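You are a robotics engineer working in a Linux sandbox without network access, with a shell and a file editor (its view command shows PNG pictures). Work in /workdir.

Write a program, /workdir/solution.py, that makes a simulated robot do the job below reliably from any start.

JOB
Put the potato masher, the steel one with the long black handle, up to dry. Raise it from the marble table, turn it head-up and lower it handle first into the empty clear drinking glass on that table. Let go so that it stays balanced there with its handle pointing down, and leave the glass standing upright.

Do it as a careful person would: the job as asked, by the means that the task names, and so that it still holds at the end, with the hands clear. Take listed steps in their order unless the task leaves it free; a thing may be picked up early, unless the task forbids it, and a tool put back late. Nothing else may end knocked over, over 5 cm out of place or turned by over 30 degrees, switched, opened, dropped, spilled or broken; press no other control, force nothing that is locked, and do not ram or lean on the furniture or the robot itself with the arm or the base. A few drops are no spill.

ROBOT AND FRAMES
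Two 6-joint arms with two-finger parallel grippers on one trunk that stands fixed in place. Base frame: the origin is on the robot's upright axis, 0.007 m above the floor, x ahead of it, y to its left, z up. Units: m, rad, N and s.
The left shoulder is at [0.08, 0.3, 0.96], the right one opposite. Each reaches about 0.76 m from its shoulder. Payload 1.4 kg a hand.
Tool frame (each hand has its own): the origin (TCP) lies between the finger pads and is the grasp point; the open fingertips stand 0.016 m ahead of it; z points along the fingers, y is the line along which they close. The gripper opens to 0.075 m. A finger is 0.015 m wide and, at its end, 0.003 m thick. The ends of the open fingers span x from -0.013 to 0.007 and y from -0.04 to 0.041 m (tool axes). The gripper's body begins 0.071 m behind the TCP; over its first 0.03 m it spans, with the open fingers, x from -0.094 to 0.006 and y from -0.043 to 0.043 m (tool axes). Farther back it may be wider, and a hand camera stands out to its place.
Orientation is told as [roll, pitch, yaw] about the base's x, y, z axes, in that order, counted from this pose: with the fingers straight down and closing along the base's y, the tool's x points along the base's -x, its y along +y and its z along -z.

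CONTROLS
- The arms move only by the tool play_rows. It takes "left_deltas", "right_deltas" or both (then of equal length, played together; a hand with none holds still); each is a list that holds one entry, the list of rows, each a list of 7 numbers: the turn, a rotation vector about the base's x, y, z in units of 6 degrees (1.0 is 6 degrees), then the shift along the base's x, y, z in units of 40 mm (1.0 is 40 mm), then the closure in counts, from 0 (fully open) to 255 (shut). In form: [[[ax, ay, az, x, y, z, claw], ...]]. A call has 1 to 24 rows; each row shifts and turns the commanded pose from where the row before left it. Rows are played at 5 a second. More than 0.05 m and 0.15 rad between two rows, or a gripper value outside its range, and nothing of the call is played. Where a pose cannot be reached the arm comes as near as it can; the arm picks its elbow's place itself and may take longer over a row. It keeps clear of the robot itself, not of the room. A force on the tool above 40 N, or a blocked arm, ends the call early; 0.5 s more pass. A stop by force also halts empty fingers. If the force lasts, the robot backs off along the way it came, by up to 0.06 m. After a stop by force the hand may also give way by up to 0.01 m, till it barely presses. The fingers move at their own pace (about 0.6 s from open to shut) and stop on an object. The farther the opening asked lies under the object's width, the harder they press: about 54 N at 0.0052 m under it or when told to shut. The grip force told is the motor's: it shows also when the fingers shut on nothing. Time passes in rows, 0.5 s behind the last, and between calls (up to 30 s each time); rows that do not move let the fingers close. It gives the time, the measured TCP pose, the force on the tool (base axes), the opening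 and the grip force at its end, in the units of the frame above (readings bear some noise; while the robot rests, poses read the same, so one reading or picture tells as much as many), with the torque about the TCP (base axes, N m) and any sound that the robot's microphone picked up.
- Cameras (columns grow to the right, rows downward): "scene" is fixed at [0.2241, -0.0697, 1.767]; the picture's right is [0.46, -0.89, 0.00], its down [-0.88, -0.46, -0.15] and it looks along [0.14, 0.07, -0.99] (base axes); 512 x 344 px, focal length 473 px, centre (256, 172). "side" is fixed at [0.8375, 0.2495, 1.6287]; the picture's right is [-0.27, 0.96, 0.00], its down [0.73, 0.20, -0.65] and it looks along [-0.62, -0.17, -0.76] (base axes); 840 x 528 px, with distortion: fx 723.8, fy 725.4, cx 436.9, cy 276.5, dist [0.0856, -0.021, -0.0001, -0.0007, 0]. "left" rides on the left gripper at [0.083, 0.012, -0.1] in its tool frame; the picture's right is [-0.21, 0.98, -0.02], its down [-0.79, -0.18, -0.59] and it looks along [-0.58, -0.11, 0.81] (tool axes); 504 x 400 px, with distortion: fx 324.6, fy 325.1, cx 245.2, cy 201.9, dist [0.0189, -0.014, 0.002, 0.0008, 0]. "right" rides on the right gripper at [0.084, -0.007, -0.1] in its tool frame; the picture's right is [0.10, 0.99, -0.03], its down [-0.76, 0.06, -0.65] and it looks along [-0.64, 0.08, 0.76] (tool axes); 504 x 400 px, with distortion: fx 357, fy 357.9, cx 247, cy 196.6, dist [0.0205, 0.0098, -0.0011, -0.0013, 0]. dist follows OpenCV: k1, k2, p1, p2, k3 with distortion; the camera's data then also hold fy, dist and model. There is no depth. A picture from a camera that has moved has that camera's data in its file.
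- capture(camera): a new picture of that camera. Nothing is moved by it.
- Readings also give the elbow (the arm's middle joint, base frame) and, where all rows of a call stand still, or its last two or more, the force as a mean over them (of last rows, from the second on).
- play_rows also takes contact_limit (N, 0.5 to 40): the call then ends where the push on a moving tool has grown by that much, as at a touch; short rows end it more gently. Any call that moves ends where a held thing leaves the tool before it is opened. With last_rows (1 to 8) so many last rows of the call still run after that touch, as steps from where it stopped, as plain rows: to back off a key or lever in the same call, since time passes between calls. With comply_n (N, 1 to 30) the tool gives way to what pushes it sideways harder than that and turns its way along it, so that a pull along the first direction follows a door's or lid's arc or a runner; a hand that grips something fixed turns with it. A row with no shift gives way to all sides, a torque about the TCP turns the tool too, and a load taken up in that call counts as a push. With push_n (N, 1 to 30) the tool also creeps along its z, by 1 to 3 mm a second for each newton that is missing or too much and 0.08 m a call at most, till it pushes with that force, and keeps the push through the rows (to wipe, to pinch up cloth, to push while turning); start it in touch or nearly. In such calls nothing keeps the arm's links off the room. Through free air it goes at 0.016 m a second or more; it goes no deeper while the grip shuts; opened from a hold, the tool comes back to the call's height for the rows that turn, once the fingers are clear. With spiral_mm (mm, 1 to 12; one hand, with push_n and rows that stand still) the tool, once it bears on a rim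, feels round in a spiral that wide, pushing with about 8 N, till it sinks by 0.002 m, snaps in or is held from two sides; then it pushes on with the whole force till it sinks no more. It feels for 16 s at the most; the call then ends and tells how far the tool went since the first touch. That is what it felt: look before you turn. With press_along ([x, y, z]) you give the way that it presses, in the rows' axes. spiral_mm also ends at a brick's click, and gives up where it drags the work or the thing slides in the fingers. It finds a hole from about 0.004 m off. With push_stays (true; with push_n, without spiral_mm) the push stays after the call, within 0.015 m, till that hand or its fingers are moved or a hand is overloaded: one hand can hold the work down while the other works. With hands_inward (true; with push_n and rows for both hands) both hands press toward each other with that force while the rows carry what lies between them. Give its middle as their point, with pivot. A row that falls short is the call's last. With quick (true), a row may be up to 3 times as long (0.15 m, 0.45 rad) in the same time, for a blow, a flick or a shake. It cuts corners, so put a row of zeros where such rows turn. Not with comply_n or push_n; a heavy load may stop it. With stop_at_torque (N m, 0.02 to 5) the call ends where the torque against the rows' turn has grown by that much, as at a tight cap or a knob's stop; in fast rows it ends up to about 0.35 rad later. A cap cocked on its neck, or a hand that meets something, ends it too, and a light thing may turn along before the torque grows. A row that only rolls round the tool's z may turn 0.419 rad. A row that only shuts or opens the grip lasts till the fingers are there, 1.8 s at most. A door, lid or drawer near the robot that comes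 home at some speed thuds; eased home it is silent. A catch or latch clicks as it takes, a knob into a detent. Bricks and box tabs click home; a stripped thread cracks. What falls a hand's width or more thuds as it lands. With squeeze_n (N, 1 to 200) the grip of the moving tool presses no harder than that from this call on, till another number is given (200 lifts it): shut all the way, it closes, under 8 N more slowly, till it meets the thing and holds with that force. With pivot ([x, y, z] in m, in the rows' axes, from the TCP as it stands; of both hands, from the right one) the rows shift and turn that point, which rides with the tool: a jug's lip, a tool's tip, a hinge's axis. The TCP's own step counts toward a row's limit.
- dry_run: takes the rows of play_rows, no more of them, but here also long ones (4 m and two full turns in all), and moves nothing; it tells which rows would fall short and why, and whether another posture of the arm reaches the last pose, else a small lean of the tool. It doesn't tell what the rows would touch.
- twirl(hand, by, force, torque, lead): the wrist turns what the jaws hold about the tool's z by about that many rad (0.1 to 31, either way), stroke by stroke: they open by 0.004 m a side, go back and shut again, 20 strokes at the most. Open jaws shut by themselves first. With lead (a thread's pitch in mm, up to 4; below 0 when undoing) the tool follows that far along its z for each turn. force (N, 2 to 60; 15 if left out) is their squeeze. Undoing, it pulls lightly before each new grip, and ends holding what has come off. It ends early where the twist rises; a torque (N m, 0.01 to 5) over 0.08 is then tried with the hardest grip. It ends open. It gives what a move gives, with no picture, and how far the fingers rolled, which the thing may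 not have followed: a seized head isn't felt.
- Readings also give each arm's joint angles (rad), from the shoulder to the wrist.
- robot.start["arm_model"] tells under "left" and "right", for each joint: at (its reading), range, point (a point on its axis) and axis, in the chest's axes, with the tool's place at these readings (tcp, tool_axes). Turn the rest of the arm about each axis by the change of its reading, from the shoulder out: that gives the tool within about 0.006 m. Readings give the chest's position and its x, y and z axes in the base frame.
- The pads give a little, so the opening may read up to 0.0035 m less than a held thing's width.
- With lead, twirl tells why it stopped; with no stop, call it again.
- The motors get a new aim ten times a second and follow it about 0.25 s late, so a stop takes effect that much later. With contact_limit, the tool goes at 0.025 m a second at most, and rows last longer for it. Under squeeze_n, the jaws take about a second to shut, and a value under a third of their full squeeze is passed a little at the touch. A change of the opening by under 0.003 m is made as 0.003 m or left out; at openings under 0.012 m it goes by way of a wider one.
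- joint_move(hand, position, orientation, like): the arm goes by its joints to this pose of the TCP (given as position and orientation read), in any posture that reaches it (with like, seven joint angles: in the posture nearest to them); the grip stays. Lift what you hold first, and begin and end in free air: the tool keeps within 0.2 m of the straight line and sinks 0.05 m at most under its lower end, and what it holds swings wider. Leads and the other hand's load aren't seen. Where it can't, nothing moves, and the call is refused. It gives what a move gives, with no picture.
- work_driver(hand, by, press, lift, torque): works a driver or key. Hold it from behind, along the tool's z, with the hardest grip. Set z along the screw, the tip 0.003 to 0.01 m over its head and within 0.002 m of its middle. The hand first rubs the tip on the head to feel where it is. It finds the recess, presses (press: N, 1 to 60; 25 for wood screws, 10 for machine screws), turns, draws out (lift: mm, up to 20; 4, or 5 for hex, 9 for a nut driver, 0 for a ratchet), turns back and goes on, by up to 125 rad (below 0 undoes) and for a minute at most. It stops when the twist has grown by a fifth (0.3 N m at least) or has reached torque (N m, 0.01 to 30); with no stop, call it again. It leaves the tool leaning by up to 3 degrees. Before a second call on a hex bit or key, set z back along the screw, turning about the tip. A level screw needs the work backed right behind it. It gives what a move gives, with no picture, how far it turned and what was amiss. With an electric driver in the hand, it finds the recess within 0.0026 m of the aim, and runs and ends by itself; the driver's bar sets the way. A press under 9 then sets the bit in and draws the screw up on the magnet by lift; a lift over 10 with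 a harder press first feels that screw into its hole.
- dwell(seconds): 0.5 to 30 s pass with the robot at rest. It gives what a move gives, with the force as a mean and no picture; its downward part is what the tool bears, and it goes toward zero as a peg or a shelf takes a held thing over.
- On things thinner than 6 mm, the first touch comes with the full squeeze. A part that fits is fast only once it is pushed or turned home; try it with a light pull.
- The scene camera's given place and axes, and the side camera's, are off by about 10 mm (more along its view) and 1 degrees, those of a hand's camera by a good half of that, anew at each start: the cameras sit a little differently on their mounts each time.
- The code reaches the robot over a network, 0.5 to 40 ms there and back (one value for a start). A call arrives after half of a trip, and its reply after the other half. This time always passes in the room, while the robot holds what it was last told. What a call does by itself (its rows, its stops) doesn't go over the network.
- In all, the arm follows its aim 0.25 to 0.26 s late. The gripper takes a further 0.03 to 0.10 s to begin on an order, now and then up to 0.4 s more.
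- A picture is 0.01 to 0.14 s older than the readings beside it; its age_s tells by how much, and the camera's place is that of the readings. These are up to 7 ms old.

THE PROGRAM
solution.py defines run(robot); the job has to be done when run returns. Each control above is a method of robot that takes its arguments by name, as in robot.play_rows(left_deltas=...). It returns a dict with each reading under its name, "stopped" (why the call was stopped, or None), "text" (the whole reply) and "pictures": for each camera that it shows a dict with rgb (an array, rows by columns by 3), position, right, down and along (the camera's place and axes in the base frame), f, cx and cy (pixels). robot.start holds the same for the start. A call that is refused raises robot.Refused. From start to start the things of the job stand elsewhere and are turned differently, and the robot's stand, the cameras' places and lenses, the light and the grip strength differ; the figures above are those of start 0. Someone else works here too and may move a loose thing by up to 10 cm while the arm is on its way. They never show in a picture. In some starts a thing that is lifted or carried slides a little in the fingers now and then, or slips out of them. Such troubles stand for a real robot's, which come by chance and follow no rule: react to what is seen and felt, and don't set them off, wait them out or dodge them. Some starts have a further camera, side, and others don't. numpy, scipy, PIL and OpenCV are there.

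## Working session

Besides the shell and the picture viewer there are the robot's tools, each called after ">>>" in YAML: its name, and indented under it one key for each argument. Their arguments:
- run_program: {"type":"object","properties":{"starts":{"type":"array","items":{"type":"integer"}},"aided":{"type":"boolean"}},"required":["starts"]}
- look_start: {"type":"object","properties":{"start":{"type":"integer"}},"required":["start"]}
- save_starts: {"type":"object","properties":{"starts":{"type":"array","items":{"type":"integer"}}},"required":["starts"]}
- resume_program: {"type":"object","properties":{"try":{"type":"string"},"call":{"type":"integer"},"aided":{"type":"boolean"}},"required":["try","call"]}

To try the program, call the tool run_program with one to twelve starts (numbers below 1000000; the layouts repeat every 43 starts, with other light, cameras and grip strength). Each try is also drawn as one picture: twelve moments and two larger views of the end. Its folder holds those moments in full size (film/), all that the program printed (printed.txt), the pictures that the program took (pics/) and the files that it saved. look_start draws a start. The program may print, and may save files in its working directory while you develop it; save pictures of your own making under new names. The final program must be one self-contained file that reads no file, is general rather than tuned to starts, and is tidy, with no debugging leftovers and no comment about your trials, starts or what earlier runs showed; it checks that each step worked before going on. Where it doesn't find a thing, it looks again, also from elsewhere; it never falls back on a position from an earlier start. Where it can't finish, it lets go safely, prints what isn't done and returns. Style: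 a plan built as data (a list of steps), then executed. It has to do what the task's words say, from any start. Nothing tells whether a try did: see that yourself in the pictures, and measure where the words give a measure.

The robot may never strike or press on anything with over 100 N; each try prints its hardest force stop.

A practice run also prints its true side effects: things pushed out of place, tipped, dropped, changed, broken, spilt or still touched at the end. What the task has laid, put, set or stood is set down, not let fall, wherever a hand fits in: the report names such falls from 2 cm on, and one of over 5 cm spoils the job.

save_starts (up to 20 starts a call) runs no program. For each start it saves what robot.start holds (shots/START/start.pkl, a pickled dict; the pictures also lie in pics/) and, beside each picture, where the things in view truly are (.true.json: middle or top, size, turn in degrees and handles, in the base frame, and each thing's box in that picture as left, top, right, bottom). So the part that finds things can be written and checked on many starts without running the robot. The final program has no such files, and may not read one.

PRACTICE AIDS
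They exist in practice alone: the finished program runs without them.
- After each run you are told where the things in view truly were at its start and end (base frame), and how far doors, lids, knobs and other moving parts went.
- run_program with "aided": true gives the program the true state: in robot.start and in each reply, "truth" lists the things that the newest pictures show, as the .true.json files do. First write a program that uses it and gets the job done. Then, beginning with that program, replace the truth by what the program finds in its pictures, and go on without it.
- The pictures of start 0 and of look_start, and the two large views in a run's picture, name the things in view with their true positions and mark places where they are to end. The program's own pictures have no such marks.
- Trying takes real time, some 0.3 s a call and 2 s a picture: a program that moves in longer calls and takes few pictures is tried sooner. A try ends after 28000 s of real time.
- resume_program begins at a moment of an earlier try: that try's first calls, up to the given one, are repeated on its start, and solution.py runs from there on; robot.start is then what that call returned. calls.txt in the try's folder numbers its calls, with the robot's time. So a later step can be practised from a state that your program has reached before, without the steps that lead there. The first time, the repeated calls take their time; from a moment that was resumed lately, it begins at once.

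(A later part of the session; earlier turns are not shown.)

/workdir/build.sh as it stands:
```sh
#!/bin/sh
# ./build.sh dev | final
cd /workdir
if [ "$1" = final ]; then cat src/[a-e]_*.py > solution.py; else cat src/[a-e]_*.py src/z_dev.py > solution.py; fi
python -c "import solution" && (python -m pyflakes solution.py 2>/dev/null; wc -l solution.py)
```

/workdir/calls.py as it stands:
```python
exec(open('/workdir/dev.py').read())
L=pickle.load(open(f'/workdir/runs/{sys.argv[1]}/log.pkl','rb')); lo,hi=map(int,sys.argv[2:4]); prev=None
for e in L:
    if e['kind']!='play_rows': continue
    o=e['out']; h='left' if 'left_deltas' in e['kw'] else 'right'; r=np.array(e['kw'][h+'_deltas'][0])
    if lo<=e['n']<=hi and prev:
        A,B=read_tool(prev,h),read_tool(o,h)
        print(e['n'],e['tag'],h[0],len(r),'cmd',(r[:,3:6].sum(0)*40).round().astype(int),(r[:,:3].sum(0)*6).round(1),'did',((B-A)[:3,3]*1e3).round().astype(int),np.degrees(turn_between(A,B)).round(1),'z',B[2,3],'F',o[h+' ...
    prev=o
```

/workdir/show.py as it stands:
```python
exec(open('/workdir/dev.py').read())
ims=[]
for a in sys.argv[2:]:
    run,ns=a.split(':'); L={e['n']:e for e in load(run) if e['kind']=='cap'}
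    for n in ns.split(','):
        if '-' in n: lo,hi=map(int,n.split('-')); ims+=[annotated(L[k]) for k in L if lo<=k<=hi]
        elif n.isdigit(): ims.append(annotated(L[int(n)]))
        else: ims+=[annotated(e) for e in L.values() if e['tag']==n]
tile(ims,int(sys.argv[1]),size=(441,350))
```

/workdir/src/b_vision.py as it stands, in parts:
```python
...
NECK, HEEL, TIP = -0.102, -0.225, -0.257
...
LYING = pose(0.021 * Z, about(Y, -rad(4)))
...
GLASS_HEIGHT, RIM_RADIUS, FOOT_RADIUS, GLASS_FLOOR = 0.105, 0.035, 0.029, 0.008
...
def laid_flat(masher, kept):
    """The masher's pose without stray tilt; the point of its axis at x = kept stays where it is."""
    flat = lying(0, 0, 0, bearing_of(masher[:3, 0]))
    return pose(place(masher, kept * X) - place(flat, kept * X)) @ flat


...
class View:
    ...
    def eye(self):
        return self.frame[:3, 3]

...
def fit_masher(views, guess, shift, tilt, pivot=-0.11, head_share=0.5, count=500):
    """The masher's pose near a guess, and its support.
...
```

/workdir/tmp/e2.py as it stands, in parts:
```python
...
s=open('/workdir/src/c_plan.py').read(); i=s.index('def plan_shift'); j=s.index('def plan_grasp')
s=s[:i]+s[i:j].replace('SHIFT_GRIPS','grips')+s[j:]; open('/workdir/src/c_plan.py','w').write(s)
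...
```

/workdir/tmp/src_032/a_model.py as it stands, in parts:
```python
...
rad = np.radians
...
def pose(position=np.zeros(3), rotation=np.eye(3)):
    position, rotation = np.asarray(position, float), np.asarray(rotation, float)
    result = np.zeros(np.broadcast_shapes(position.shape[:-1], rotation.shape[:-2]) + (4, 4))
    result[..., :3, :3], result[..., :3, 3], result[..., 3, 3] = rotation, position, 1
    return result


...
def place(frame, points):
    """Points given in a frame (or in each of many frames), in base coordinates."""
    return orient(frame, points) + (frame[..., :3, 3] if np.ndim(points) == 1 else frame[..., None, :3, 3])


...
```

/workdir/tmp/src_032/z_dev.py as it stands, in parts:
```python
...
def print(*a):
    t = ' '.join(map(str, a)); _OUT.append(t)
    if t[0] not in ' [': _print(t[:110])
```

```bash
cd /workdir && cat runs/033_start45/trace.txt; python calls.py 033_start45 10 26; grep -vE "^   (fit|glass|head|lying)" runs/033_start49/trace.txt
```

```text
[0 t=0] free_hands
[0 t=0] clear_view
[2 t=5] survey
   lying 0.81
   glass [([480, -83, 771], 0.74), ([478, -84, 764], 0.56)]
   glass [([486, -64, 762], 0.72), ([487, -63, 761], 0.71)]
[6 t=12] approach
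   masher [226 156 781] yaw -172 left at [-122    0] tilt 0 roll 0 skew 0 ease 1.00 ('to', array([306, 149, 781]), -165)
   fit 0.47 [0.84 0.2 ] moved [-17 -41 -26]
   head 0.20
   fit 0.56 [0.94 0.19] moved [ 0 -2  0]
   head 0.18
[14 t=26] take
   touch 27
Could not take the masher and raise it: the fingers did not meet the table where it should be.
[22 t=32] free_hands
[22 t=32] clear_view
[25 t=38] survey
   lying 0.85
   glass [([481, -85, 744], 0.74), ([472, -84, 732], 0.52)]
[26 t=38] approach
   masher [172  93 755] yaw -173 left at [-180    0] tilt 0 roll 0 skew 0 ease 1.00 ('to', array([333,  33, 755]), -135)
   fit 0.52 [0.88 0.2 ] moved [25 27  4]
   head 0.20
   fit 0.48 [0.76 0.2 ] moved [-1 -1  0]
   head 0.20
[33 t=49] take
   touch 23
Could not take the masher and raise it: the fingers did not meet the table where it should be.
[42 t=56] free_hands
[42 t=56] clear_view
[45 t=62] survey
   lying 0.84
   glass [([504, -59, 749], 0.74), ([504, -59, 742], 0.61)]
[46 t=62] approach
   masher [196 119 760] yaw -173 left at [-150    0] tilt 0 roll 0 skew 0 ease 1.00 ('to', array([317,  54, 760]), -150)
   fit 0.56 [0.93 0.2 ] moved [ 13   1 -11]
   head 0.20
   fit 0.56 [0.94 0.2 ] moved [5 0 0]
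   head 0.20
[53 t=73] take
   touch 32
Could not take the masher and raise it: the fingers did not meet the table where it should be.
[64 t=81] free_hands
[64 t=81] clear_view
[67 t=87] survey
   lying 0.85
   glass [([522, -58, 740], 0.73), ([521, -59, 732], 0.58)]
[68 t=87] approach
   masher [215 119 749] yaw -173 left at [-150    0] tilt 10 roll 0 skew 0 ease 1.00 ('to', array([306, 114, 749]), -165)
   fit 0.56 [0.93 0.2 ] moved [11  0 -6]
   head 0.20
   fit 0.57 [0.94 0.2 ] moved [ 1 -1  2]
   head 0.20
[75 t=99] take
   ! 83 stopped in row 1 (left hand): the force on the tool passed its limit at 41 N (the readings are from after the stop); the commanded pose is now the measured one
   touch 40
Could not take the masher and raise it: the fingers did not meet the table where it should be.
Not done: take the masher and raise it; see that it sits in the fingers; turn it head-up; centre its handle over the glass; lower the handle into the glass; set it on the floor of the glass; let go; draw the hand away; see that it stands in the upright glass; draw the arms clear.
11 approach l 3 cmd [0 0 0] [0. 0. 0.] did [ 0 -1  0] [0.  0.  0.2] z 0.8705 F [-2.7, 0.8, -0.4] w 0.052 
12 approach l 5 cmd [-18 -41 -71] [-0.1  0.4 -1.4] did [-14 -42 -68] [-0.3  0.1 -1.3] z 0.8027 F [2.5, 0.2, 0.3] w 0.052 
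15 take l 3 cmd [ -8  -1 -27] [0.2 0.3 3.2] did [ -6  -2 -24] [0.3 0.  3. ] z 0.7785 F [0.9, 0.8, 5.3] w 0.052 
16 take l 1 cmd [ 0  0 -5] [-0.  0.  0.] did [0 0 0] [-0.1 -0.   0. ] z 0.7782 F [0.2, 1.5, 7.5] w 0.052 
17 take l 1 cmd [ 0  0 -5] [0. 0. 0.] did [0 0 0] [0. 0. 0.] z 0.7778 F [0.8, -0.3, 8.6] w 0.052 
18 take l 1 cmd [ 0  0 -5] [0. 0. 0.] did [0 0 0] [0.1 0.  0.1] z 0.7775 F [-2.5, 0.5, 13.1] w 0.052 
19 take l 1 cmd [ 0  0 -5] [-0.  0. -0.] did [0 0 0] [ 0.1  0.3 -0.1] z 0.7771 F [-2.7, 1.7, 15.1] w 0.052 
20 take l 1 cmd [ 0  0 -5] [-0.  -0.1 -0. ] did [0 0 0] [ 0.  -0.1 -0. ] z 0.7768 F [-2.3, 2.6, 18.4] w 0.052 
21 take l 1 cmd [ 0  0 -5] [-0.  -0.1 -0. ] did [0 0 0] [ 0.   0.2 -0. ] z 0.7764 F [-1.5, 2.4, 22.9] w 0.052 
22 take l 1 cmd [ 1  0 20] [0. 0. 0.] did [0 0 1] [0. 0. 0.] z 0.7774 F [2.9, -1.0, 11.4] w 0.052 
23 clear_view l 4 cmd [ 5  1 67] [0. 0. 0.] did [-3  3 45] [0.6 1.2 0.1] z 0.8225 F [4.6, -1.1, -3.1] w 0.052 
24 clear_view l 14 cmd [-120  353  200] [ 16.1 -28.7  43.2] did [-117  354  206] [ 18.1 -33.8  39.3] z 1.0287 F [2.2, 0.0, 2.4] w 0.052 
25 clear_view l 3 cmd [0 0 0] [0. 0. 0.] did [-1  0  0] [-0.1  0.   0.1] z 1.0283 F [1.0, 0.7, 1.4] w 0.0751 
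[0 t=0] free_hands
[0 t=0] clear_view
[2 t=5] survey
[20 t=31] approach
   masher [595 -49 781] yaw -81 left at [-122    0] tilt 24 roll 24 skew 0 ease 0.77 ('to', array([564, 122, 781]), -120)
[28 t=45] take
   touch 7
   touch 2
   width 0.0205 54.3
[51 t=65] shift
   touch 0
[70 t=84] free_hands
[70 t=84] clear_view
[73 t=92] survey
[77 t=98] approach
   masher [575 118 787] yaw -118 left at [0 0] tilt 29 roll 0 skew 20 ease 1.00 ('to', array([494,  87, 787]), -120)
Could not bring a hand over the masher: the masher is not where it was.
[85 t=110] free_hands
[85 t=110] clear_view
[88 t=117] survey
[89 t=117] approach
   masher [576 175 780] yaw -102 left at [-122    0] tilt 23 roll -12 skew 0 ease 0.40 ('to', array([615, 143, 780]), -90)
[96 t=128] take
   touch 6
   touch 3
   width 0.0174 53.7
[115 t=145] shift
   touch 8
[129 t=158] free_hands
[129 t=158] clear_view
[131 t=163] survey
[132 t=163] approach
   masher [639 149 784] yaw -88 left at [0 0] tilt 37 roll 0 skew 0 ease 1.00 direct
[139 t=175] take
   touch 1
   width 0.0026 54.0
[154 t=188] check_hold
[156 t=190] upend
[158 t=198] centre
   agree [ -9 -27  18] discord 1.5 parallax 44
   over tip [-15 -27 180] [-1.  2.] ERR [-1 -9 13] [-0. -1.] tilt 0
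   agree [ 4 13 -8] discord 0.9 parallax 47
   over tip [  5  15 150] [-2.  3.] ERR [2 6 5] [-0.  1.] tilt 0
[191 t=244] enter
   in [-5 -3 -5] tip [-6 -3 42] [ 0. -0.] ERR [-4 -2 -1] [-2.  2.] tilt 0
[204 t=253] seat
   touch -1
   in [0 0 0] tip [-17  -2   6] [18. -3.] ERR [ 1 -1 -2] [-3.  1.] tilt 0
[220 t=267] release
[231 t=284] clear_view
[234 t=292] verify
   standing scene 0.84 lean 11
[235 t=292] clear_view
Done: the masher stands handle down in the glass.
```

View /workdir/runs/033_start45/film.png

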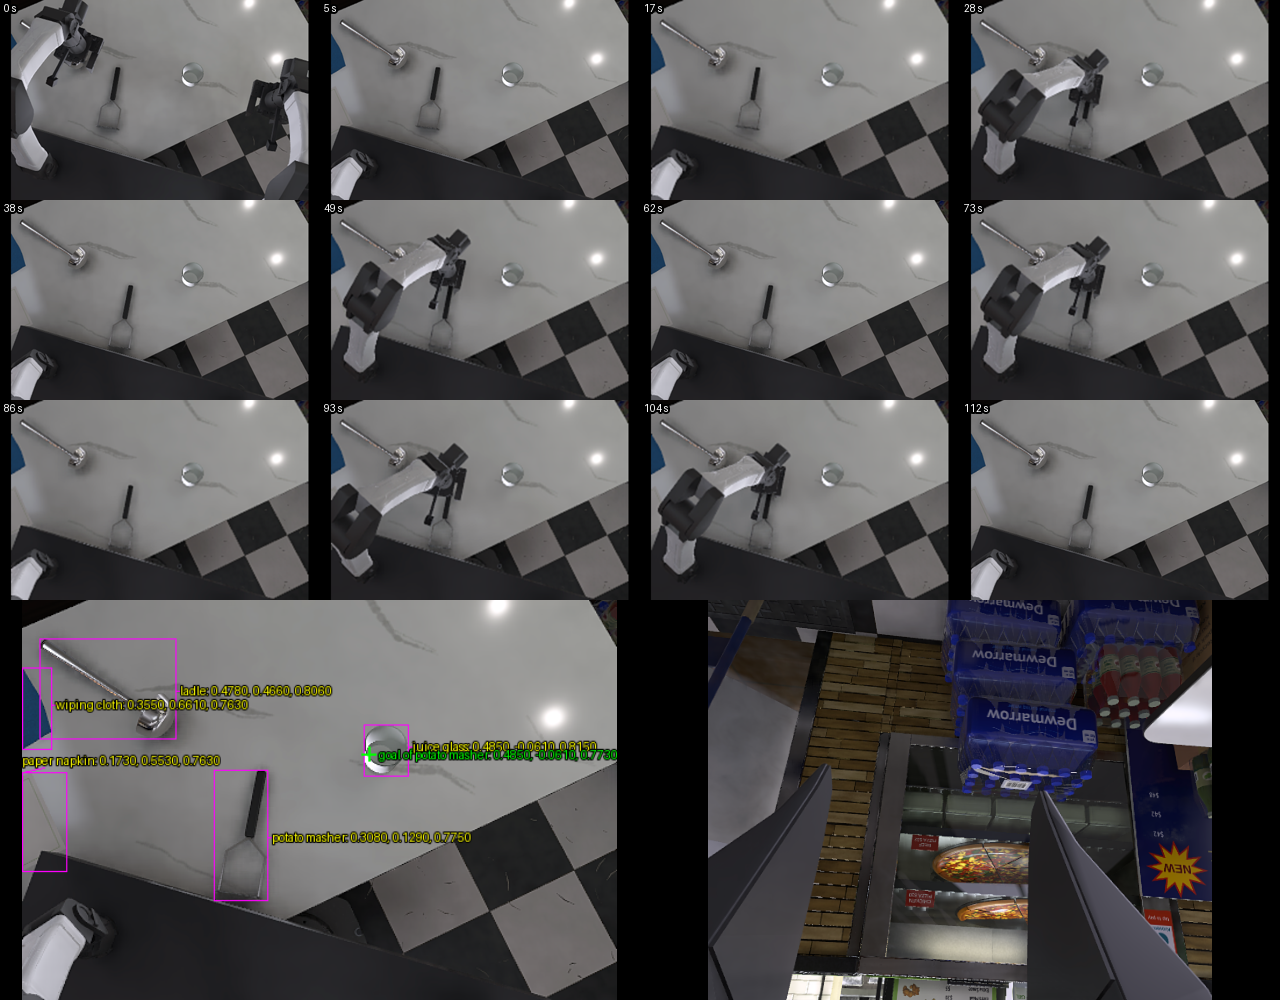

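```bash
cd /workdir && python show.py 4 033_start45:approach; for f in runs/0{23,24,31,32,33}_*/trace.txt; do awk -v f=$(basename $(dirname $f)) '/approach/{a=1;s=f} a&&/^   masher/{sub(/\(.to.*/,""); sub(/masher \[[^]]*\]/,""); s=s $0} a&&/^   fit/{sub(/.*moved/,""); s=s $0} a&&/^   (head|touch|width)/{s=s $0} a&&/shift|check_hold|Could/{gsub(/ +/," ",s); print s, (/Could/?"FAIL":""); a=0}' $f; done | grep -v "at \[0 0\]"
```

```text
023_start21 yaw -130 right at [-122 0] tilt 10 roll 0 skew 0 ease 1.00 [ 29 -43 -6] head 0.20 [-6 -3 -3] head 0.47 touch 11 touch 9 width 0.0173 56.5 
023_start21 yaw -137 right at [-122 0] tilt 10 roll 0 skew 0 ease 1.00 [-28 47 13] head 0.75 [-7 3 -1] head 0.62 touch -12 touch -13 width 0.0173 56.7 
023_start21 yaw -145 right at [-122 0] tilt 10 roll 0 skew 0 ease 1.00 [ 1 1 11] head 0.59 [-1 0 0] head 0.59 touch -11 touch -12 width 0.0173 55.9 
023_start22 yaw -52 left at [-122 0] tilt 10 roll 0 skew 0 ease 1.00 [-12 -5 -23] head 0.84 [-3 -1 1] head 0.86 touch 14 touch 13 width 0.0175 57.3 
024_start13 yaw 73 left at [-122 0] tilt 26 roll -24 skew 0 ease 0.97 [ 5 17 -8] head 0.87 [ 5 8 12] head 0.44 FAIL
024_start13 yaw 73 left at [-122 0] tilt 16 roll 12 skew 0 ease 0.99 [-1 -2 6] head 0.38 [ 2 0 -1] head 0.55 touch 8 touch 5 width 0.0192 56.2 
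024_start14 yaw -155 right at [-50 35] tilt 39 roll -12 skew 20 ease 0.51 [-6 7 1] head 0.77 [0 2 1] head 0.75 touch 6 width 0.0042 51.5 
024_start2 yaw -172 left at [-122 0] tilt 0 roll 0 skew 0 ease 1.00 [-3 -2 1] head 0.50 [ 2 0 -2] head 0.54 touch 3 touch 2 width 0.0176 53.6 
024_start25 yaw 32 right at [-205 0] tilt 37 roll 0 skew 0 ease 1.00 [0 5 3] head 0.82 [ 1 0 -1] head 0.75 touch -12 touch -13 width 0.0175 59.2 
024_start26 yaw -1 left at [-205 0] tilt 37 roll 0 skew 0 ease 0.55 [-7 5 10] head 0.71 [13 14 21] head 0.34 touch -26 touch -27 width 0.0 42.5 FAIL
024_start26 FAIL
024_start26 FAIL
024_start26 FAIL
024_start29 yaw 47 left at [-122 0] tilt 26 roll -24 skew 0 ease 0.45 [-18 -5 -10] head 0.89 [7 2 0] head 0.82 touch 5 touch 0 width 0.0205 57.1 
024_start29 yaw 63 left at [-150 0] tilt 24 roll 24 skew 0 ease 1.00 [-3 -1 -5] head 0.38 [ 0 -1 -2] head 0.48 touch 10 touch 6 width 0.0203 56.7 
031_start11 yaw -24 left at [-180 0] tilt 29 roll 0 skew 0 ease 0.96 [ 2 -4 13] head 0.75 [ 4 13 2] head 0.36 FAIL
031_start11 yaw -26 left at [-150 0] tilt 37 roll 0 skew 0 ease 0.93 [ 9 -3 1] head 0.80 [-3 4 -3] head 0.81 touch -3 touch -4 width 0.0174 50.6 
031_start11 yaw -15 left at [-122 0] tilt 37 roll 0 skew 0 ease 1.00 [-3 -3 5] head 0.86 [ 0 0 -1] head 0.82 touch -3 touch -4 width 0.0174 51.3 
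031_start3 yaw 11 left at [-150 0] tilt 0 roll 0 skew 0 ease 0.91 [ -3 -32 -6] head 0.84 [ 3 2 -5] head 0.90 touch 3 touch 1 width 0.0176 55.5 
031_start6 yaw -83 left at [-150 0] tilt 43 roll 24 skew 0 ease 1.00 [ -5 -10 -14] head 0.79 [2 0 1] head 0.81 touch -2 touch -7 width 0.0203 54.6 
031_start9 yaw 179 left at [-122 0] tilt 10 roll 0 skew 0 ease 1.00 [-13 7 -9] head 0.30 [4 0 2] head 0.55 touch 13 touch 12 width 0.0174 54.2 
032_start11 yaw -24 left at [-150 0] tilt 37 roll 0 skew 0 ease 1.00 [ 0 -3 14] head 0.82 [2 0 1] head 0.81 touch -6 touch -7 width 0.0174 50.9 
032_start16 yaw -30 left at [-180 0] tilt 20 roll 0 skew 0 ease 1.00 [8 3 3] head 0.64 [ 3 2 -1] head 0.73 touch -8 touch -9 width 0.0176 58.9 
032_start20 yaw -36 left at [-205 0] tilt 29 roll 0 skew 0 ease 0.75 [-6 2 -3] head 0.75 [-1 1 0] head 0.81 touch -1 touch -2 width 0.0175 53.0 
032_start24 yaw 11 left at [-122 0] tilt 29 roll 0 skew 0 ease 0.90 [-56 26 1] head 0.85 FAIL
032_start24 yaw 10 left at [-122 0] tilt 16 roll 12 skew 0 ease 0.84 [22 20 15] head 0.85 [ 0 1 -3] head 0.85 touch 1 touch -3 width 0.0192 58.1 
033_start26 yaw -1 left at [-205 0] tilt 37 roll 0 skew 0 ease 0.56 [-8 6 11] head 0.72 [ 1 0 -1] head 0.69 touch -4 touch -6 width 0.0175 55.1 
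033_start45 yaw -172 left at [-122 0] tilt 0 roll 0 skew 0 ease 1.00 [-17 -41 -26] head 0.20 [ 0 -2 0] head 0.18 touch 27 FAIL
033_start45 yaw -173 left at [-180 0] tilt 0 roll 0 skew 0 ease 1.00 [25 27 4] head 0.20 [-1 -1 0] head 0.20 touch 23 FAIL
033_start45 yaw -173 left at [-150 0] tilt 0 roll 0 skew 0 ease 1.00 [ 13 1 -11] head 0.20 [5 0 0] head 0.20 touch 32 FAIL
033_start45 yaw -173 left at [-150 0] tilt 10 roll 0 skew 0 ease 1.00 [11 0 -6] head 0.20 [ 1 -1 2] head 0.20 touch 40 FAIL
033_start46 yaw 11 left at [-150 0] tilt 0 roll 0 skew 0 ease 1.00 [ -1 -16 -18] head 0.87 [ 2 3 -1] head 0.89 touch 11 touch 10 width 0.0175 55.4 
033_start49 yaw -81 left at [-122 0] tilt 24 roll 24 skew 0 ease 0.77 [13 -5 4] head 0.77 [3 0 0] head 0.82 touch 7 touch 2 width 0.0205 54.3 
033_start49 yaw -102 left at [-122 0] tilt 23 roll -12 skew 0 ease 0.40 [ 4 9 -2] head 0.88 [4 1 3] head 0.73 touch 6 touch 3 width 0.0174 53.7 
```

View /workdir/tmp/a.png

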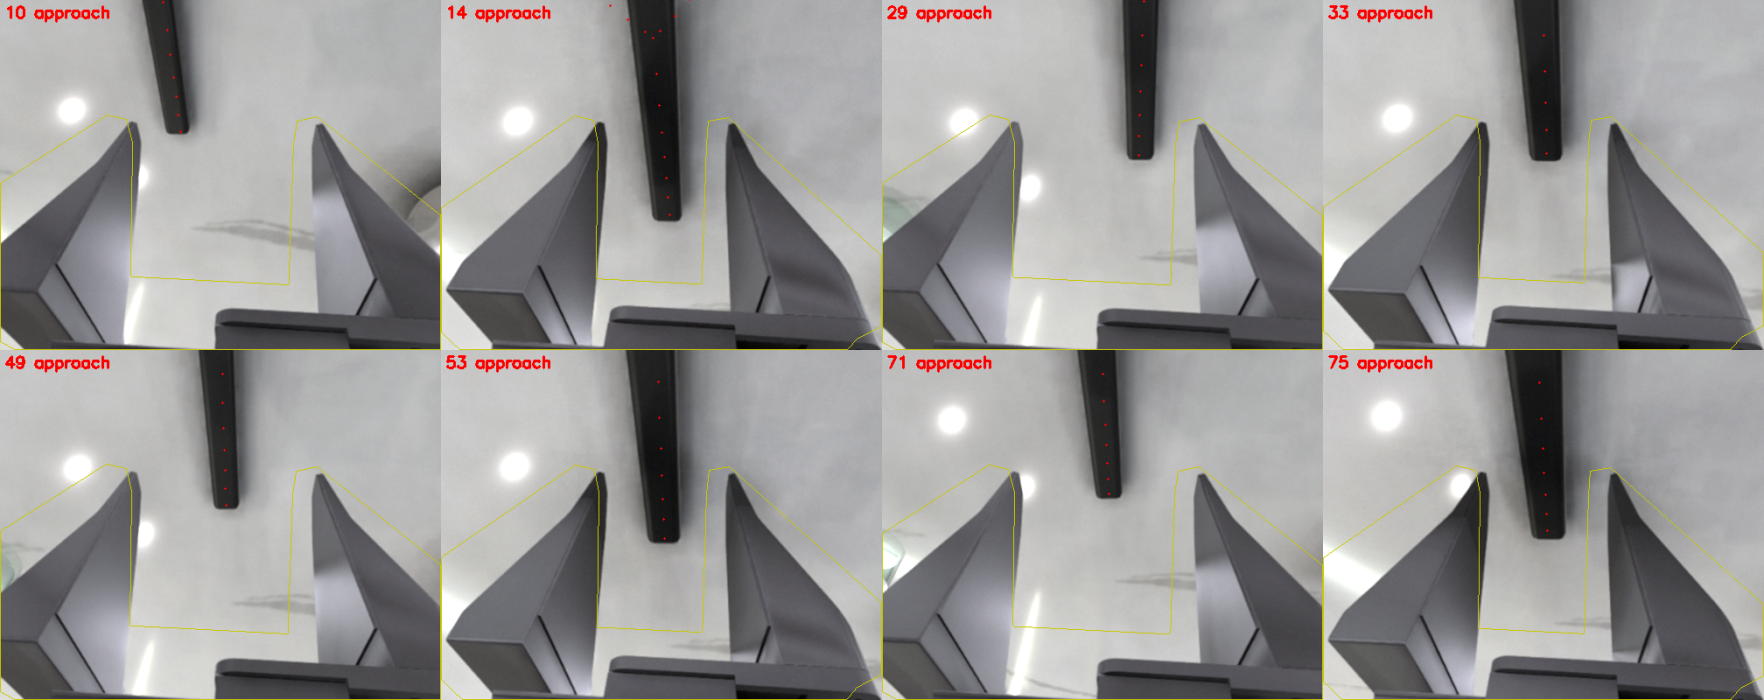

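```bash
cd /workdir && cat > tmp/q3.py <<'EOF'
import glob,re,numpy as np
D=[]
for f in sorted(glob.glob('runs/0[23]*/trace.txt')):
    if int(f[5:8])<23: continue
    t=open(f).read(); first=True
    for blk in t.split('] approach')[1:]:
        m=re.findall(r'moved \[([^\]]*)\]',blk.split('] take')[0]); tc=re.search(r'\] take\n(?:   !.*\n)?   touch (-?\d+)',blk.split('] free_hands')[0])
        if tc and len(m)==2 and first:
            mv=np.array([[int(x) for x in s.split()] for s in m]); plate='at [0 0]' in blk.split('\n')[1]
            D.append((plate,mv[0,2],mv[1,2],int(tc.group(1))))
        first=False
D=np.array(D)
for p in(0,1):
    d=D[D[:,0]==p]; tot=d[:,1:].sum(1); v=d[:,1]+d[:,2]
    print(p,len(d),'true corr mean/sd',tot.mean().round(1),tot.std().round(1),'range',tot.min(),tot.max(),'touch after vision',d[:,3].mean().round(1),d[:,3].std().round(1),'fit',np.polyfit(v,tot,1).round(2),'first look sd',d[:,1].std().round(1),'second',d[:,2].std().round(1))
EOF
python tmp/q3.py
```

```text
0 17 true corr mean/sd 0.7 7.1 range -10 11 touch after vision 3.0 11.7 fit [0.27 1.32] first look sd 11.1 second 5.3
1 17 true corr mean/sd 0.5 5.9 range -8 16 touch after vision 4.2 5.5 fit [0.53 2.42] first look sd 8.3 second 1.9
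```

```bash
cd /workdir && python - <<'EOF'
import sys; sys.path.insert(0,'/workdir'); from ed import sub
sub('''    def against(self, other):''','''    def slide(self, points, rise):
        """The shifts along their lines of sight that raise the points by so much."""
        rays = points - self.eye
        return rays * (rise / rays[..., 2])[..., None]

    def against(self, other):''')
sub('''            shadows = scene.eye + (points - scene.eye) * (level - scene.eye[2]) / (points[:, 2:] - scene.eye[2])
''','''            shadows = points + scene.slide(points, level - points[:, 2])
''')
sub('''        ray = middle - view.eye
        slide = ray * (level + place(LYING, NECK * X)[2] - middle[2]) / ray[2]
''','''        slide = view.slide(middle, level + place(LYING, NECK * X)[2] - middle[2])
''')
sub('''                ray = place(glass, GLASS_HEIGHT * Z) - view.eye
                foot = glass[:3, 3] + ray * (level - glass[2, 3]) / ray[2]
''','''                foot = glass[:3, 3] + view.slide(place(glass, GLASS_HEIGHT * Z), level - glass[2, 3])
''')
sub('''        masher, _ = fit_masher([view], self.masher, (spread, spread, 0.7 * spread)''','''        masher, _ = fit_masher([view], self.masher, (spread, spread, 0.011), rad([3, 3, 3]), along, 0.5, 1200)
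        seen, believed = place(masher, along * X), place(self.masher, along * X)
        slide = view.slide(seen, 0.75 * (believed - seen)[2])  # one picture tells little of the height
        shift = seen + slide - believed
''','''        match = max(view.head_match''')
sub("        self.masher = laid_flat(masher, along)\n","        self.masher = pose(slide) @ laid_flat(masher, along)\n")
sub("""        if not -0.035 < height < 0.02:
""","""        if not -0.035 < height < 0.022:
            self.offset = np.zeros(3)
""")
EOF
./build.sh dev
```

```text
1494 solution.py
```

>>> run_program:
  starts: [45,50,51,52,53,54,55,56]
  aided: true

```text
start 45: the program ran to its end; ended at 209 s after 168 calls; force stops 0; side effects: none; picture: runs/034_start45/film.png
truly, at the start (base frame, m): potato masher middle [0.36, 0.192, 0.775], turned -172.0 degrees; juice glass middle [0.485, -0.061, 0.815], turned -6.0 degrees; ladle middle [0.478, 0.466, 0.806], turned -107.0 degrees; paper napkin middle [0.173, 0.553, 0.763], its own corners [[0.175, 0.667, 0.763], [0.06, 0.555, 0.763], [0.172, 0.44, 0.763], [0.286, 0.552, 0.763]], 100% lying open; wiping cloth middle [0.355, 0.661, 0.763], its own corners [[0.341, 0.786, 0.766], [0.234, 0.685, 0.763], [0.369, 0.542, 0.764], [0.476, 0.644, 0.763]], 100% lying open
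truly, at the end (base frame, m): potato masher middle [0.509, -0.056, 0.891], turned 20.0 degrees; juice glass middle [0.48, -0.063, 0.815], turned -7.0 degrees; paper napkin middle [0.173, 0.553, 0.763], its own corners [[0.175, 0.667, 0.763], [0.06, 0.555, 0.763], [0.172, 0.44, 0.763], [0.286, 0.552, 0.763]], 100% lying open; banknote middle [0.051, 0.633, 0.763], its own corners [[-0.026, 0.665, 0.763], [0.073, 0.552, 0.763], [0.128, 0.6, 0.763], [0.03, 0.713, 0.763]], 100% lying open; banknote middle [0.119, 0.692, 0.763], its own corners [[0.04, 0.718, 0.763], [0.146, 0.613, 0.763], [0.198, 0.665, 0.763], [0.092, 0.771, 0.763]], 100% lying open; wiping cloth middle [0.355, 0.661, 0.763], its own corners [[0.341, 0.786, 0.766], [0.234, 0.685, 0.763], [0.369, 0.542, 0.764], [0.476, 0.644, 0.763]], 100% lying open; ladle middle [0.478, 0.466, 0.806], turned -107.0 degrees
truly, parts that move: banknote checker lamp switch turns from 0 (shut) to 90 (open) degrees: 0 at the start, 0 to 0 on the way, 0 at the end
Could not bring a hand over the masher: the masher is not where it was.
Done: the masher stands handle down in the glass.

start 50: the program ran to its end; ended at 123 s after 94 calls; force stops 0; side effects: none; picture: runs/034_start50/film.png
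truly, at the start (base frame, m): potato masher middle [0.333, 0.179, 0.766], turned -100.0 degrees; juice glass middle [0.571, -0.057, 0.807], turned 23.0 degrees; ladle middle [0.457, 0.518, 0.798], turned -116.0 degrees; paper napkin middle [0.15, 0.61, 0.755], its own corners [[0.132, 0.721, 0.755], [0.038, 0.592, 0.755], [0.168, 0.498, 0.755], [0.262, 0.628, 0.755]], 100% lying open
truly, at the end (base frame, m): potato masher middle [0.549, -0.076, 0.883], turned -145.0 degrees; juice glass middle [0.572, -0.056, 0.807], turned 22.0 degrees; paper napkin middle [0.15, 0.61, 0.755], its own corners [[0.132, 0.721, 0.755], [0.038, 0.592, 0.755], [0.168, 0.498, 0.755], [0.262, 0.628, 0.755]], 100% lying open; ladle middle [0.457, 0.518, 0.798], turned -116.0 degrees; banknote middle [0.016, 0.666, 0.755], its own corners [[-0.066, 0.685, 0.755], [0.051, 0.591, 0.755], [0.097, 0.648, 0.755], [-0.019, 0.742, 0.755]], 100% lying open; banknote middle [0.072, 0.736, 0.755], its own corners [[-0.01, 0.749, 0.755], [0.113, 0.663, 0.755], [0.155, 0.724, 0.755], [0.032, 0.81, 0.755]], 100% lying open; wiping cloth middle [0.31, 0.748, 0.755], its own corners [[0.275, 0.868, 0.758], [0.187, 0.75, 0.755], [0.345, 0.632, 0.756], [0.433, 0.751, 0.755]], 100% lying open
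Done: the masher stands handle down in the glass.

start 51: the program ran to its end; ended at 216 s after 171 calls; force stops 0; side effects: none; picture: runs/034_start51/film.png
truly, at the start (base frame, m): potato masher middle [0.427, 0.152, 0.769], turned -176.0 degrees; juice glass middle [0.507, -0.146, 0.809], turned -63.0 degrees; ladle middle [0.829, 0.28, 0.8], turned -160.0 degrees
truly, at the end (base frame, m): potato masher middle [0.478, -0.15, 0.884], turned -171.0 degrees; juice glass middle [0.508, -0.146, 0.809], turned -63.0 degrees
Could not bring a hand over the masher: the masher is not where it was.
Done: the masher stands handle down in the glass.

start 52: the program ran to its end; ended at 218 s after 173 calls; force stops 0; side effects: none; picture: runs/034_start52/film.png
truly, at the start (base frame, m): potato masher middle [0.357, 0.111, 0.777], turned 179.0 degrees; juice glass middle [0.635, -0.103, 0.818], turned -84.0 degrees; ladle middle [0.692, 0.341, 0.809], turned -112.0 degrees; paper napkin middle [0.276, 0.543, 0.765], its own corners [[0.283, 0.656, 0.766], [0.163, 0.55, 0.766], [0.268, 0.43, 0.765], [0.389, 0.535, 0.765]], 100% lying open; wiping cloth middle [0.463, 0.641, 0.766], its own corners [[0.456, 0.767, 0.768], [0.343, 0.671, 0.766], [0.471, 0.521, 0.766], [0.583, 0.617, 0.766]], 100% lying open
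truly, at the end (base frame, m): potato masher middle [0.61, -0.084, 0.893], turned 155.0 degrees; juice glass middle [0.635, -0.103, 0.818], turned -84.0 degrees; paper napkin middle [0.276, 0.543, 0.765], its own corners [[0.283, 0.656, 0.766], [0.163, 0.55, 0.766], [0.268, 0.43, 0.765], [0.389, 0.535, 0.765]], 100% lying open; wiping cloth middle [0.463, 0.641, 0.766], its own corners [[0.456, 0.767, 0.768], [0.343, 0.671, 0.766], [0.471, 0.521, 0.766], [0.583, 0.617, 0.766]], 100% lying open
Done: the masher stands handle down in the glass.

start 53: the program ran to its end; ended at 159 s after 120 calls; force stops 0; side effects: none; picture: runs/034_start53/film.png
truly, at the start (base frame, m): potato masher middle [0.453, 0.088, 0.766], turned -101.0 degrees; juice glass middle [0.6, -0.05, 0.807], turned -27.0 degrees; ladle middle [0.507, 0.391, 0.798], turned -143.0 degrees; paper napkin middle [0.081, 0.554, 0.755], its own corners [[0.069, 0.667, 0.755], [-0.031, 0.542, 0.755], [0.093, 0.442, 0.754], [0.194, 0.566, 0.754]], 100% lying open; wiping cloth middle [0.249, 0.684, 0.755], its own corners [[0.22, 0.806, 0.757], [0.126, 0.692, 0.755], [0.277, 0.566, 0.755], [0.371, 0.681, 0.755]], 100% lying open
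truly, at the end (base frame, m): potato masher middle [0.624, -0.069, 0.882], turned -48.0 degrees; juice glass middle [0.6, -0.049, 0.807], turned -27.0 degrees; paper napkin middle [0.081, 0.554, 0.755], its own corners [[0.069, 0.667, 0.755], [-0.031, 0.542, 0.755], [0.093, 0.442, 0.754], [0.194, 0.566, 0.754]], 100% lying open; wiping cloth middle [0.249, 0.684, 0.755], its own corners [[0.22, 0.806, 0.757], [0.126, 0.692, 0.755], [0.277, 0.566, 0.755], [0.371, 0.681, 0.755]], 100% lying open; ladle middle [0.507, 0.391, 0.798], turned -143.0 degrees; banknote middle [0.01, 0.685, 0.755], its own corners [[-0.072, 0.702, 0.754], [0.047, 0.61, 0.754], [0.092, 0.668, 0.754], [-0.026, 0.76, 0.755]], 100% lying open; banknote middle [-0.05, 0.618, 0.755], its own corners [[-0.13, 0.64, 0.754], [-0.019, 0.54, 0.754], [0.031, 0.595, 0.755], [-0.081, 0.695, 0.754]], 100% lying open; banknote checker lamp switch middle [0.181, 0.875, 0.915], turned to 0.0 degrees (shut 0.0, open 90.0)
truly, parts that move: banknote checker lamp switch turns from 0 (shut) to 90 (open) degrees: 0 at the start, 0 to 0 on the way, 0 at the end
Could not bring a hand over the masher: the masher is not where it was.
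Done: the masher stands handle down in the glass.

start 54: the program ran to its end; ended at 204 s after 158 calls; force stops 0; side effects: none; picture: runs/034_start54/film.png
truly, at the start (base frame, m): potato masher middle [0.614, -0.035, 0.776], turned -24.0 degrees; juice glass middle [0.499, -0.238, 0.816], turned -63.0 degrees; ladle middle [0.516, 0.27, 0.807], turned -122.0 degrees; paper napkin middle [0.213, 0.55, 0.764], its own corners [[0.221, 0.663, 0.765], [0.1, 0.558, 0.764], [0.206, 0.437, 0.764], [0.326, 0.543, 0.764]], 100% lying open; wiping cloth middle [0.4, 0.649, 0.765], its own corners [[0.393, 0.774, 0.767], [0.281, 0.678, 0.765], [0.408, 0.528, 0.765], [0.52, 0.624, 0.765]], 100% lying open
truly, at the end (base frame, m): potato masher middle [0.521, -0.259, 0.892], turned -52.0 degrees; juice glass middle [0.499, -0.238, 0.816], turned -63.0 degrees; paper napkin middle [0.213, 0.55, 0.764], its own corners [[0.221, 0.663, 0.765], [0.1, 0.558, 0.764], [0.206, 0.437, 0.764], [0.326, 0.543, 0.764]], 100% lying open; banknote middle [0.095, 0.636, 0.764], its own corners [[0.02, 0.672, 0.764], [0.112, 0.554, 0.764], [0.171, 0.6, 0.764], [0.078, 0.718, 0.764]], 100% lying open; banknote middle [0.166, 0.691, 0.764], its own corners [[0.088, 0.722, 0.764], [0.189, 0.611, 0.764], [0.244, 0.661, 0.764], [0.143, 0.772, 0.764]], 100% lying open; wiping cloth middle [0.4, 0.649, 0.765], its own corners [[0.393, 0.774, 0.767], [0.281, 0.678, 0.765], [0.408, 0.528, 0.765], [0.52, 0.624, 0.765]], 100% lying open; banknote checker lamp switch middle [0.366, 0.849, 0.925], turned to 0.0 degrees (shut 0.0, open 90.0); ladle middle [0.516, 0.27, 0.807], turned -122.0 degrees; baklava piece middle [-0.017, 0.774, 0.781], turned -142.0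 degrees; baklava piece middle [0.041, 0.818, 0.781], turned -139.0 degrees
truly, parts that move: banknote checker lamp switch turns from 0 (shut) to 90 (open) degrees: 0 at the start, 0 to 0 on the way, 0 at the end
Could not bring a hand over the masher: the masher is not where it was.
Done: the masher stands handle down in the glass.

start 55: the program ran to its end; ended at 158 s after 117 calls; force stops 0; side effects: none; picture: runs/034_start55/film.png
truly, at the start (base frame, m): potato masher middle [0.658, -0.047, 0.763], turned -104.0 degrees; juice glass middle [0.543, 0.041, 0.804], turned 12.0 degrees
truly, at the end (base frame, m): potato masher middle [0.559, 0.067, 0.879], turned 66.0 degrees; juice glass middle [0.543, 0.041, 0.804], turned 12.0 degrees
Done: the masher stands handle down in the glass.

start 56: the program ran to its end; ended at 177 s after 141 calls; force stops 0; side effects: none; picture: runs/034_start56/film.png
truly, at the start (base frame, m): potato masher middle [0.653, 0.264, 0.776], turned 72.0 degrees; juice glass middle [0.637, 0.031, 0.817], turned -43.0 degrees; ladle middle [0.501, 0.451, 0.808], turned -114.0 degrees; paper napkin middle [0.151, 0.546, 0.765], its own corners [[0.142, 0.659, 0.765], [0.038, 0.537, 0.765], [0.16, 0.433, 0.765], [0.264, 0.555, 0.765]], 100% lying open; wiping cloth middle [0.322, 0.671, 0.765], its own corners [[0.296, 0.794, 0.768], [0.199, 0.682, 0.765], [0.347, 0.553, 0.766], [0.444, 0.664, 0.765]], 100% lying open
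truly, at the end (base frame, m): potato masher middle [0.661, 0.049, 0.893], turned 45.0 degrees; juice glass middle [0.637, 0.029, 0.817], turned -40.0 degrees; paper napkin middle [0.151, 0.546, 0.765], its own corners [[0.142, 0.659, 0.765], [0.038, 0.537, 0.765], [0.16, 0.433, 0.765], [0.264, 0.555, 0.765]], 100% lying open; wiping cloth middle [0.322, 0.671, 0.765], its own corners [[0.296, 0.794, 0.768], [0.199, 0.682, 0.765], [0.347, 0.553, 0.766], [0.444, 0.664, 0.765]], 100% lying open; banknote middle [0.022, 0.613, 0.765], its own corners [[-0.058, 0.638, 0.764], [0.051, 0.535, 0.764], [0.102, 0.588, 0.765], [-0.007, 0.691, 0.764]], 100% lying open; banknote middle [0.083, 0.678, 0.765], its own corners [[0.002, 0.697, 0.764], [0.118, 0.602, 0.764], [0.165, 0.659, 0.765], [0.049, 0.755, 0.765]], 100% lying open; ladle middle [0.501, 0.451, 0.808], turned -114.0 degrees; banknote checker lamp switch middle [0.259, 0.864, 0.925], turned to 0.0 degrees (shut 0.0, open 90.0)
truly, parts that move: banknote checker lamp switch turns from 0 (shut) to 90 (open) degrees: 0 at the start, 0 to 0 on the way, 0 at the end
Done: the masher stands handle down in the glass.
```

```bash
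cd /workdir && cat > sum.sh <<'EOF'
#!/bin/sh
for f in /workdir/runs/$1_*/trace.txt; do echo "== $(basename $(dirname $f))"; awk '/approach/{a=1;s=""} a&&/^   masher/{sub(/\(.to.*/,""); s=s $0} a&&/^   fit/{sub(/.*moved/,""); s=s $0} a&&/^   (head|touch|width)/{s=s $0} a&&/shift|check_hold|Could/{gsub(/ +/," ",s); print s; a=0} /^   (over|in |hidden|agree|standing|!)|Could/{gsub(/ +/," "); print}' $f; done
EOF
chmod +x sum.sh; ./sum.sh 034; python tmp/t6.py | tail -40
```

```text
== 034_start45
 masher [226 156 781] yaw -172 left at [-122 0] tilt 0 roll 0 skew 0 ease 1.00 [ 9 22 -1] head 0.49 [-11 6 7] head 0.19
Could not bring a hand over the masher: the masher is not where it was.
 masher [224 235 781] yaw -169 left at [-122 0] tilt 26 roll 24 skew 0 ease 0.78 [2 2 4] head 0.33 [ 3 3 -6] head 0.44 touch 7 touch 3 width 0.0204 54.3
 masher [302 271 783] yaw 177 left at [0 0] tilt 0 roll 0 skew 0 ease 0.97 direct [-7 2 -1] head 0.80 [ 0 -4 -3] head 0.85 touch 1 width 0.0024 54.0
 agree [ 25 14 -12] discord 1.0 parallax 48
 over tip [ 12 23 132] [ 2. -3.] ERR [ 2 4 -6] [ 2. -1.] tilt 0
 agree [2 2 3] discord 0.5 parallax 46
 over tip [ 0 12 143] [ 2. -2.] ERR [ 6 6 -3] [ 2. -0.] tilt 0
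 in [ 2 -3 1] tip [ 1 -3 46] [0. 0.] ERR [ 7 5 -3] [ 2. -2.] tilt 0
 in [-2 3 -1] tip [-13 -7 8] [16. 7.] ERR [-1 3 0] [ 2. -2.] tilt 0
 standing scene 0.84 lean 23
== 034_start50
 masher [321 46 781] yaw -99 left at [0 0] tilt 10 roll 0 skew 0 ease 0.89 direct [-18 -6 -15] head 0.91 [ 2 1 -11] head 0.91 touch 3 width 0.0025 50.2
 agree [-5 -9 -4] discord 0.8 parallax 29
 over tip [ -8 -8 164] [-1. 1.] ERR [ 3 -2 0] [-2. 2.] tilt 0
 in [-2 -2 -2] tip [-1 -2 45] [0. 0.] ERR [ 2 3 -3] [-2. 0.] tilt 0
 in [-5 3 3] tip [16 8 9] [-17. -9.] ERR [0 0 1] [-1. 1.] tilt 0
 standing scene 0.69 lean 19
== 034_start51
 masher [323 163 781] yaw -176 left at [0 0] tilt 10 roll 0 skew 0 ease 1.00 direct [-27 -24 -2] head 0.79 [-19 13 10] head 0.45
Could not bring a hand over the masher: the masher is not where it was.
 masher [252 224 781] yaw -177 left at [-122 0] tilt 10 roll 0 skew 0 ease 1.00 [ 4 -2 -6] head 0.74 [ 2 0 -7] head 0.71 touch 0 touch 0 width 0.0171 54.1
 masher [311 239 777] yaw -180 left at [0 0] tilt 10 roll 0 skew 0 ease 1.00 direct [-2 -3 -5] head 0.80 [-2 -3 -5] head 0.83 touch 5 width 0.0024 53.6
 agree [-13 -41 -1] discord 1.1 parallax 38
 over tip [-12 -43 150] [-0. 0.] ERR [-1 -2 4] [1. 1.] tilt 0
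 agree [-3 -1 3] discord 1.0 parallax 49
 over tip [ -2 -2 153] [0. 0.] ERR [-5 -6 6] [2. 3.] tilt 0
 in [-1 6 1] tip [-1 5 49] [0. 0.] ERR [-3 -4 7] [0. 4.] tilt 0
 in [-7 7 -4] tip [13 0 11] [-20. 0.] ERR [-6 -5 2] [0. 5.] tilt 0
 standing scene 0.74 lean 23
== 034_start52
 masher [229 94 781] yaw -179 left at [-150 0] tilt 10 roll 0 skew 0 ease 1.00 [15 18 -7] head 0.24 [ 2 2 -4] head 0.22 touch 8 touch 8 width 0.0175 54.6
 masher [304 107 786] yaw -177 right at [0 0] tilt 10 roll 0 skew 0 ease 0.95 direct [-7 13 3] head 0.77 [-2 -2 5] head 0.83 touch 10 width 0.0024 53.6
 agree [-16 26 14] discord 0.4 parallax 29
 over tip [-18 27 167] [2. 0.] ERR [ 7 -7 -2] [-4. 4.] tilt 0
 agree [-1 -3 13] discord 3.5 parallax 30
 agree [ 1 -4 13] discord 3.2 parallax 60
 agree [ 0 -6 -5] discord 0.4 parallax 30
 over tip [ -3 -5 159] [ 0. -1.] ERR [ 4 -9 -5] [-1. 3.] tilt 0
 in [-2 0 1] tip [-3 -1 47] [0. 0.] ERR [ 3 -9 -6] [-2. 4.] tilt 0
 in [-2 3 -3] tip [18 -5 7] [-17. 9.] ERR [-1 -6 -2] [-0. 2.] tilt 0
 standing scene 0.44 lean 22
 standing right 0.85 lean 22
== 034_start53
 masher [431 -33 781] yaw -101 left at [0 0] tilt 10 roll 0 skew 0 ease 0.82 direct [ -3 -10 -8] head 0.94 [ 1 17 16] head 0.37
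Could not bring a hand over the masher: the masher is not where it was.
 masher [373 1 779] yaw -99 right at [0 0] tilt 10 roll 0 skew 0 ease 1.00 direct [-6 1 3] head 0.88 [ 0 -2 -3] head 0.83 touch 1 width 0.0024 57.2
 agree [-15 -2 8] discord 2.9 parallax 28
 over tip [-26 -8 157] [ 0. -0.] ERR [ 8 -5 5] [-1. -0.] tilt 0
 agree [-7 3 -1] discord 0.6 parallax 48
 over tip [-18 -6 156] [0. 0.] ERR [ 3 -4 5] [-1. 0.] tilt 0
 in [-1 2 -1] tip [-3 2 45] [0. 0.] ERR [1 1 3] [-2. 0.] tilt 0
 in [ 0 -3 1] tip [-6 12 9] [ 12. -14.] ERR [ 0 -2 1] [-1. 0.] tilt 0
 standing scene 0.82 lean 13
== 034_start54
 masher [748 -96 781] yaw -24 left at [-180 0] tilt 37 roll 0 skew 0 ease 1.00 [-13 8 8] head 0.74 [ 6 18 16] head 0.63
Could not bring a hand over the masher: the masher is not where it was.
 masher [ 700 -163 783] yaw -21 right at [-150 0] tilt 20 roll 0 skew 0 ease 0.70 [ 0 3 -10] head 0.85 [ 14 -6 -10] head 0.85 touch 8 touch 7 width 0.0176 51.2
 masher [ 451 -100 786] yaw -45 right at [0 0] tilt 0 roll 0 skew 0 ease 0.78 direct [-18 10 -12] head 0.92 [ 1 -1 -9] head 0.84 touch 7 width 0.0024 51.4
 agree [-10 6 4] discord 0.5 parallax 44
 over tip [-10 7 154] [ 0. -1.] ERR [2 2 1] [-1. -1.] tilt 0
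 in [ 0 -1 1] tip [-1 -1 49] [ 0. -0.] ERR [-1 -1 2] [ 0. -0.] tilt 0
 in [ 0 1 -1] tip [-4 15 7] [ 10. -15.] ERR [-1 2 0] [-0. -1.] tilt 0
 standing scene 0.81 lean 16
== 034_start55
 masher [ 590 -176 781] yaw -104 right at [0 0] tilt 29 roll 0 skew 0 ease 1.00 direct [ 24 6 -13] head 0.82 [ 17 -4 -11] head 0.88 touch -2 width 0.0024 57.2
 agree [-14 18 1] discord 1.0 parallax 46
 over tip [-14 13 161] [-2. -0.] ERR [ 0 0 -3] [-0. -1.] tilt 0
 agree [0 0 0] discord 1.1 parallax 49
 over tip [ -7 -3 167] [-1. -1.] ERR [-1 -3 -3] [0. 1.] tilt 0
 in [1 2 0] tip [ 2 2 54] [0. 0.] ERR [ 1 1 -2] [0. 0.] tilt 0
 in [-2 -1 -2] tip [ -3 -14 10] [ 6. 17.] ERR [0 2 1] [-1. -0.] tilt 0
 standing scene 0.86 lean 3
== 034_start56
 masher [705 380 781] yaw 71 left at [-122 0] tilt 31 roll -24 skew 0 ease 1.00 [-9 21 -5] head 0.78 [10 8 -9] head 0.84 touch 11 touch 6 width 0.0203 56.0
 masher [529 208 783] yaw 62 left at [0 0] tilt 10 roll 0 skew 0 ease 1.00 direct [ 0 -18 -13] head 0.87 [ 10 -8 -11] head 0.89 touch 9 width 0.0024 55.9
 agree [-4 -7 3] discord 0.5 parallax 49
 over tip [ -5 -11 162] [-1. 3.] ERR [ 3 -6 0] [-1. 2.] tilt 0
 in [-8 6 6] tip [-8 7 54] [0. 0.] ERR [-5 6 5] [-2. 0.] tilt 0
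 in [ 4 -3 -2] tip [ -3 -18 12] [12. 14.] ERR [-3 1 3] [0. 0.] tilt 1
 standing scene 0.83 lean 13
024_start29 []
024_start32 []
031_start1 []
031_start10 []
031_start11 ['potato@14 approach from [0.614, -0.035] by [ 9. 59.  0.] yaw -1.0', 'SLIP@50 shift']
031_start3 []
031_start4 ['potato@9 approach from [0.439, 0.064] by [-46.  20.   0.] yaw 2.0']
031_start5 ['potato@13 approach from [0.468, -0.026] by [-47.  71.   0.] yaw 6.0']
031_start6 ['potato@13 approach from [0.595, 0.07] by [ 59. -43.   0.] yaw -2.0']
031_start7 []
031_start8 ['potato@14 approach from [0.427, 0.152] by [ 16. -96.   0.] yaw -4.0']
031_start9 []
032_start11 []
032_start12 ['potato@14 approach from [0.658, -0.047] by [-77. -18.   0.] yaw 11.0']
032_start15 []
032_start16 []
032_start19 ['potato@14 approach from [0.44, 0.167] by [17. 55.  0.] yaw -2.0']
032_start20 []
032_start23 []
032_start24 ['potato@10 approach from [0.643, 0.353] by [-97.   6.   0.] yaw -1.0']
032_start27 []
032_start30 []
032_start31 []
033_start26 []
033_start43 []
033_start44 []
033_start45 ['potato@10 approach from [0.36, 0.192] by [-52. -63.   0.] yaw -1.0']
033_start46 []
033_start47 []
033_start48 []
033_start49 ['potato@85 approach from [0.645, 0.231] by [-39.  69.   0.] yaw 16.0']
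034_start45 ['potato@14 approach from [0.36, 0.192] by [-13.  62.   0.] yaw 5.0']
034_start50 []
034_start51 ['potato@14 approach from [0.427, 0.152] by [-43.  81.  -6.] yaw -1.0']
034_start52 []
034_start53 ['potato@14 approach from [0.453, 0.088] by [-57.  43.   0.] yaw 2.0']
034_start54 ['potato@14 approach from [0.614, -0.035] by [-50. -78.   0.] yaw 5.0']
034_start55 []
034_start56 []
{'at': [0.00593, 0.46653, 0.0, 1.62909, 1.0479, 1.57656, -0.00524], 'range': [[-2.58309, 3.01942], [-1.53589, 2.05949], [0.0, 0.0], [0.03491, 3.05433], [-1.53589, 1.53589], [0.03491, 3.10669], [-2.05949, 2.05949]], 'point': [[0.06, 0.3, -0.0409], [0.08, 0.2999, 0.0], [0.08, 0.2999, 0.0], [0.1987, 0.2991, 0.2358], [0.4408, 0.2977, 0.165], [0.4802, 0.2975, 0.0909], [0.4406, 0.2979, 0.0557]], 'axis': [[0.0, 0.0, -1.0], [0.006, 1.0, 0.0], [0.0, 0.0, 0.0], [0.006, 1.0, 0.0], [0.006, 1.0, 0.0], [1.0, -0.006, -0.0018], [0.0018, -0.0058, 1.0]], 'slides': [False, False, False, False, False, False, False], 'tcp': [0.3964, 0.2992, -0.0752], 'tool_axes': [[-0.9999, 0.0112, 0.0018], [0.0112, 0.9999, 0.0058], [-0.0018, 0.0058, -1.0]]}
```

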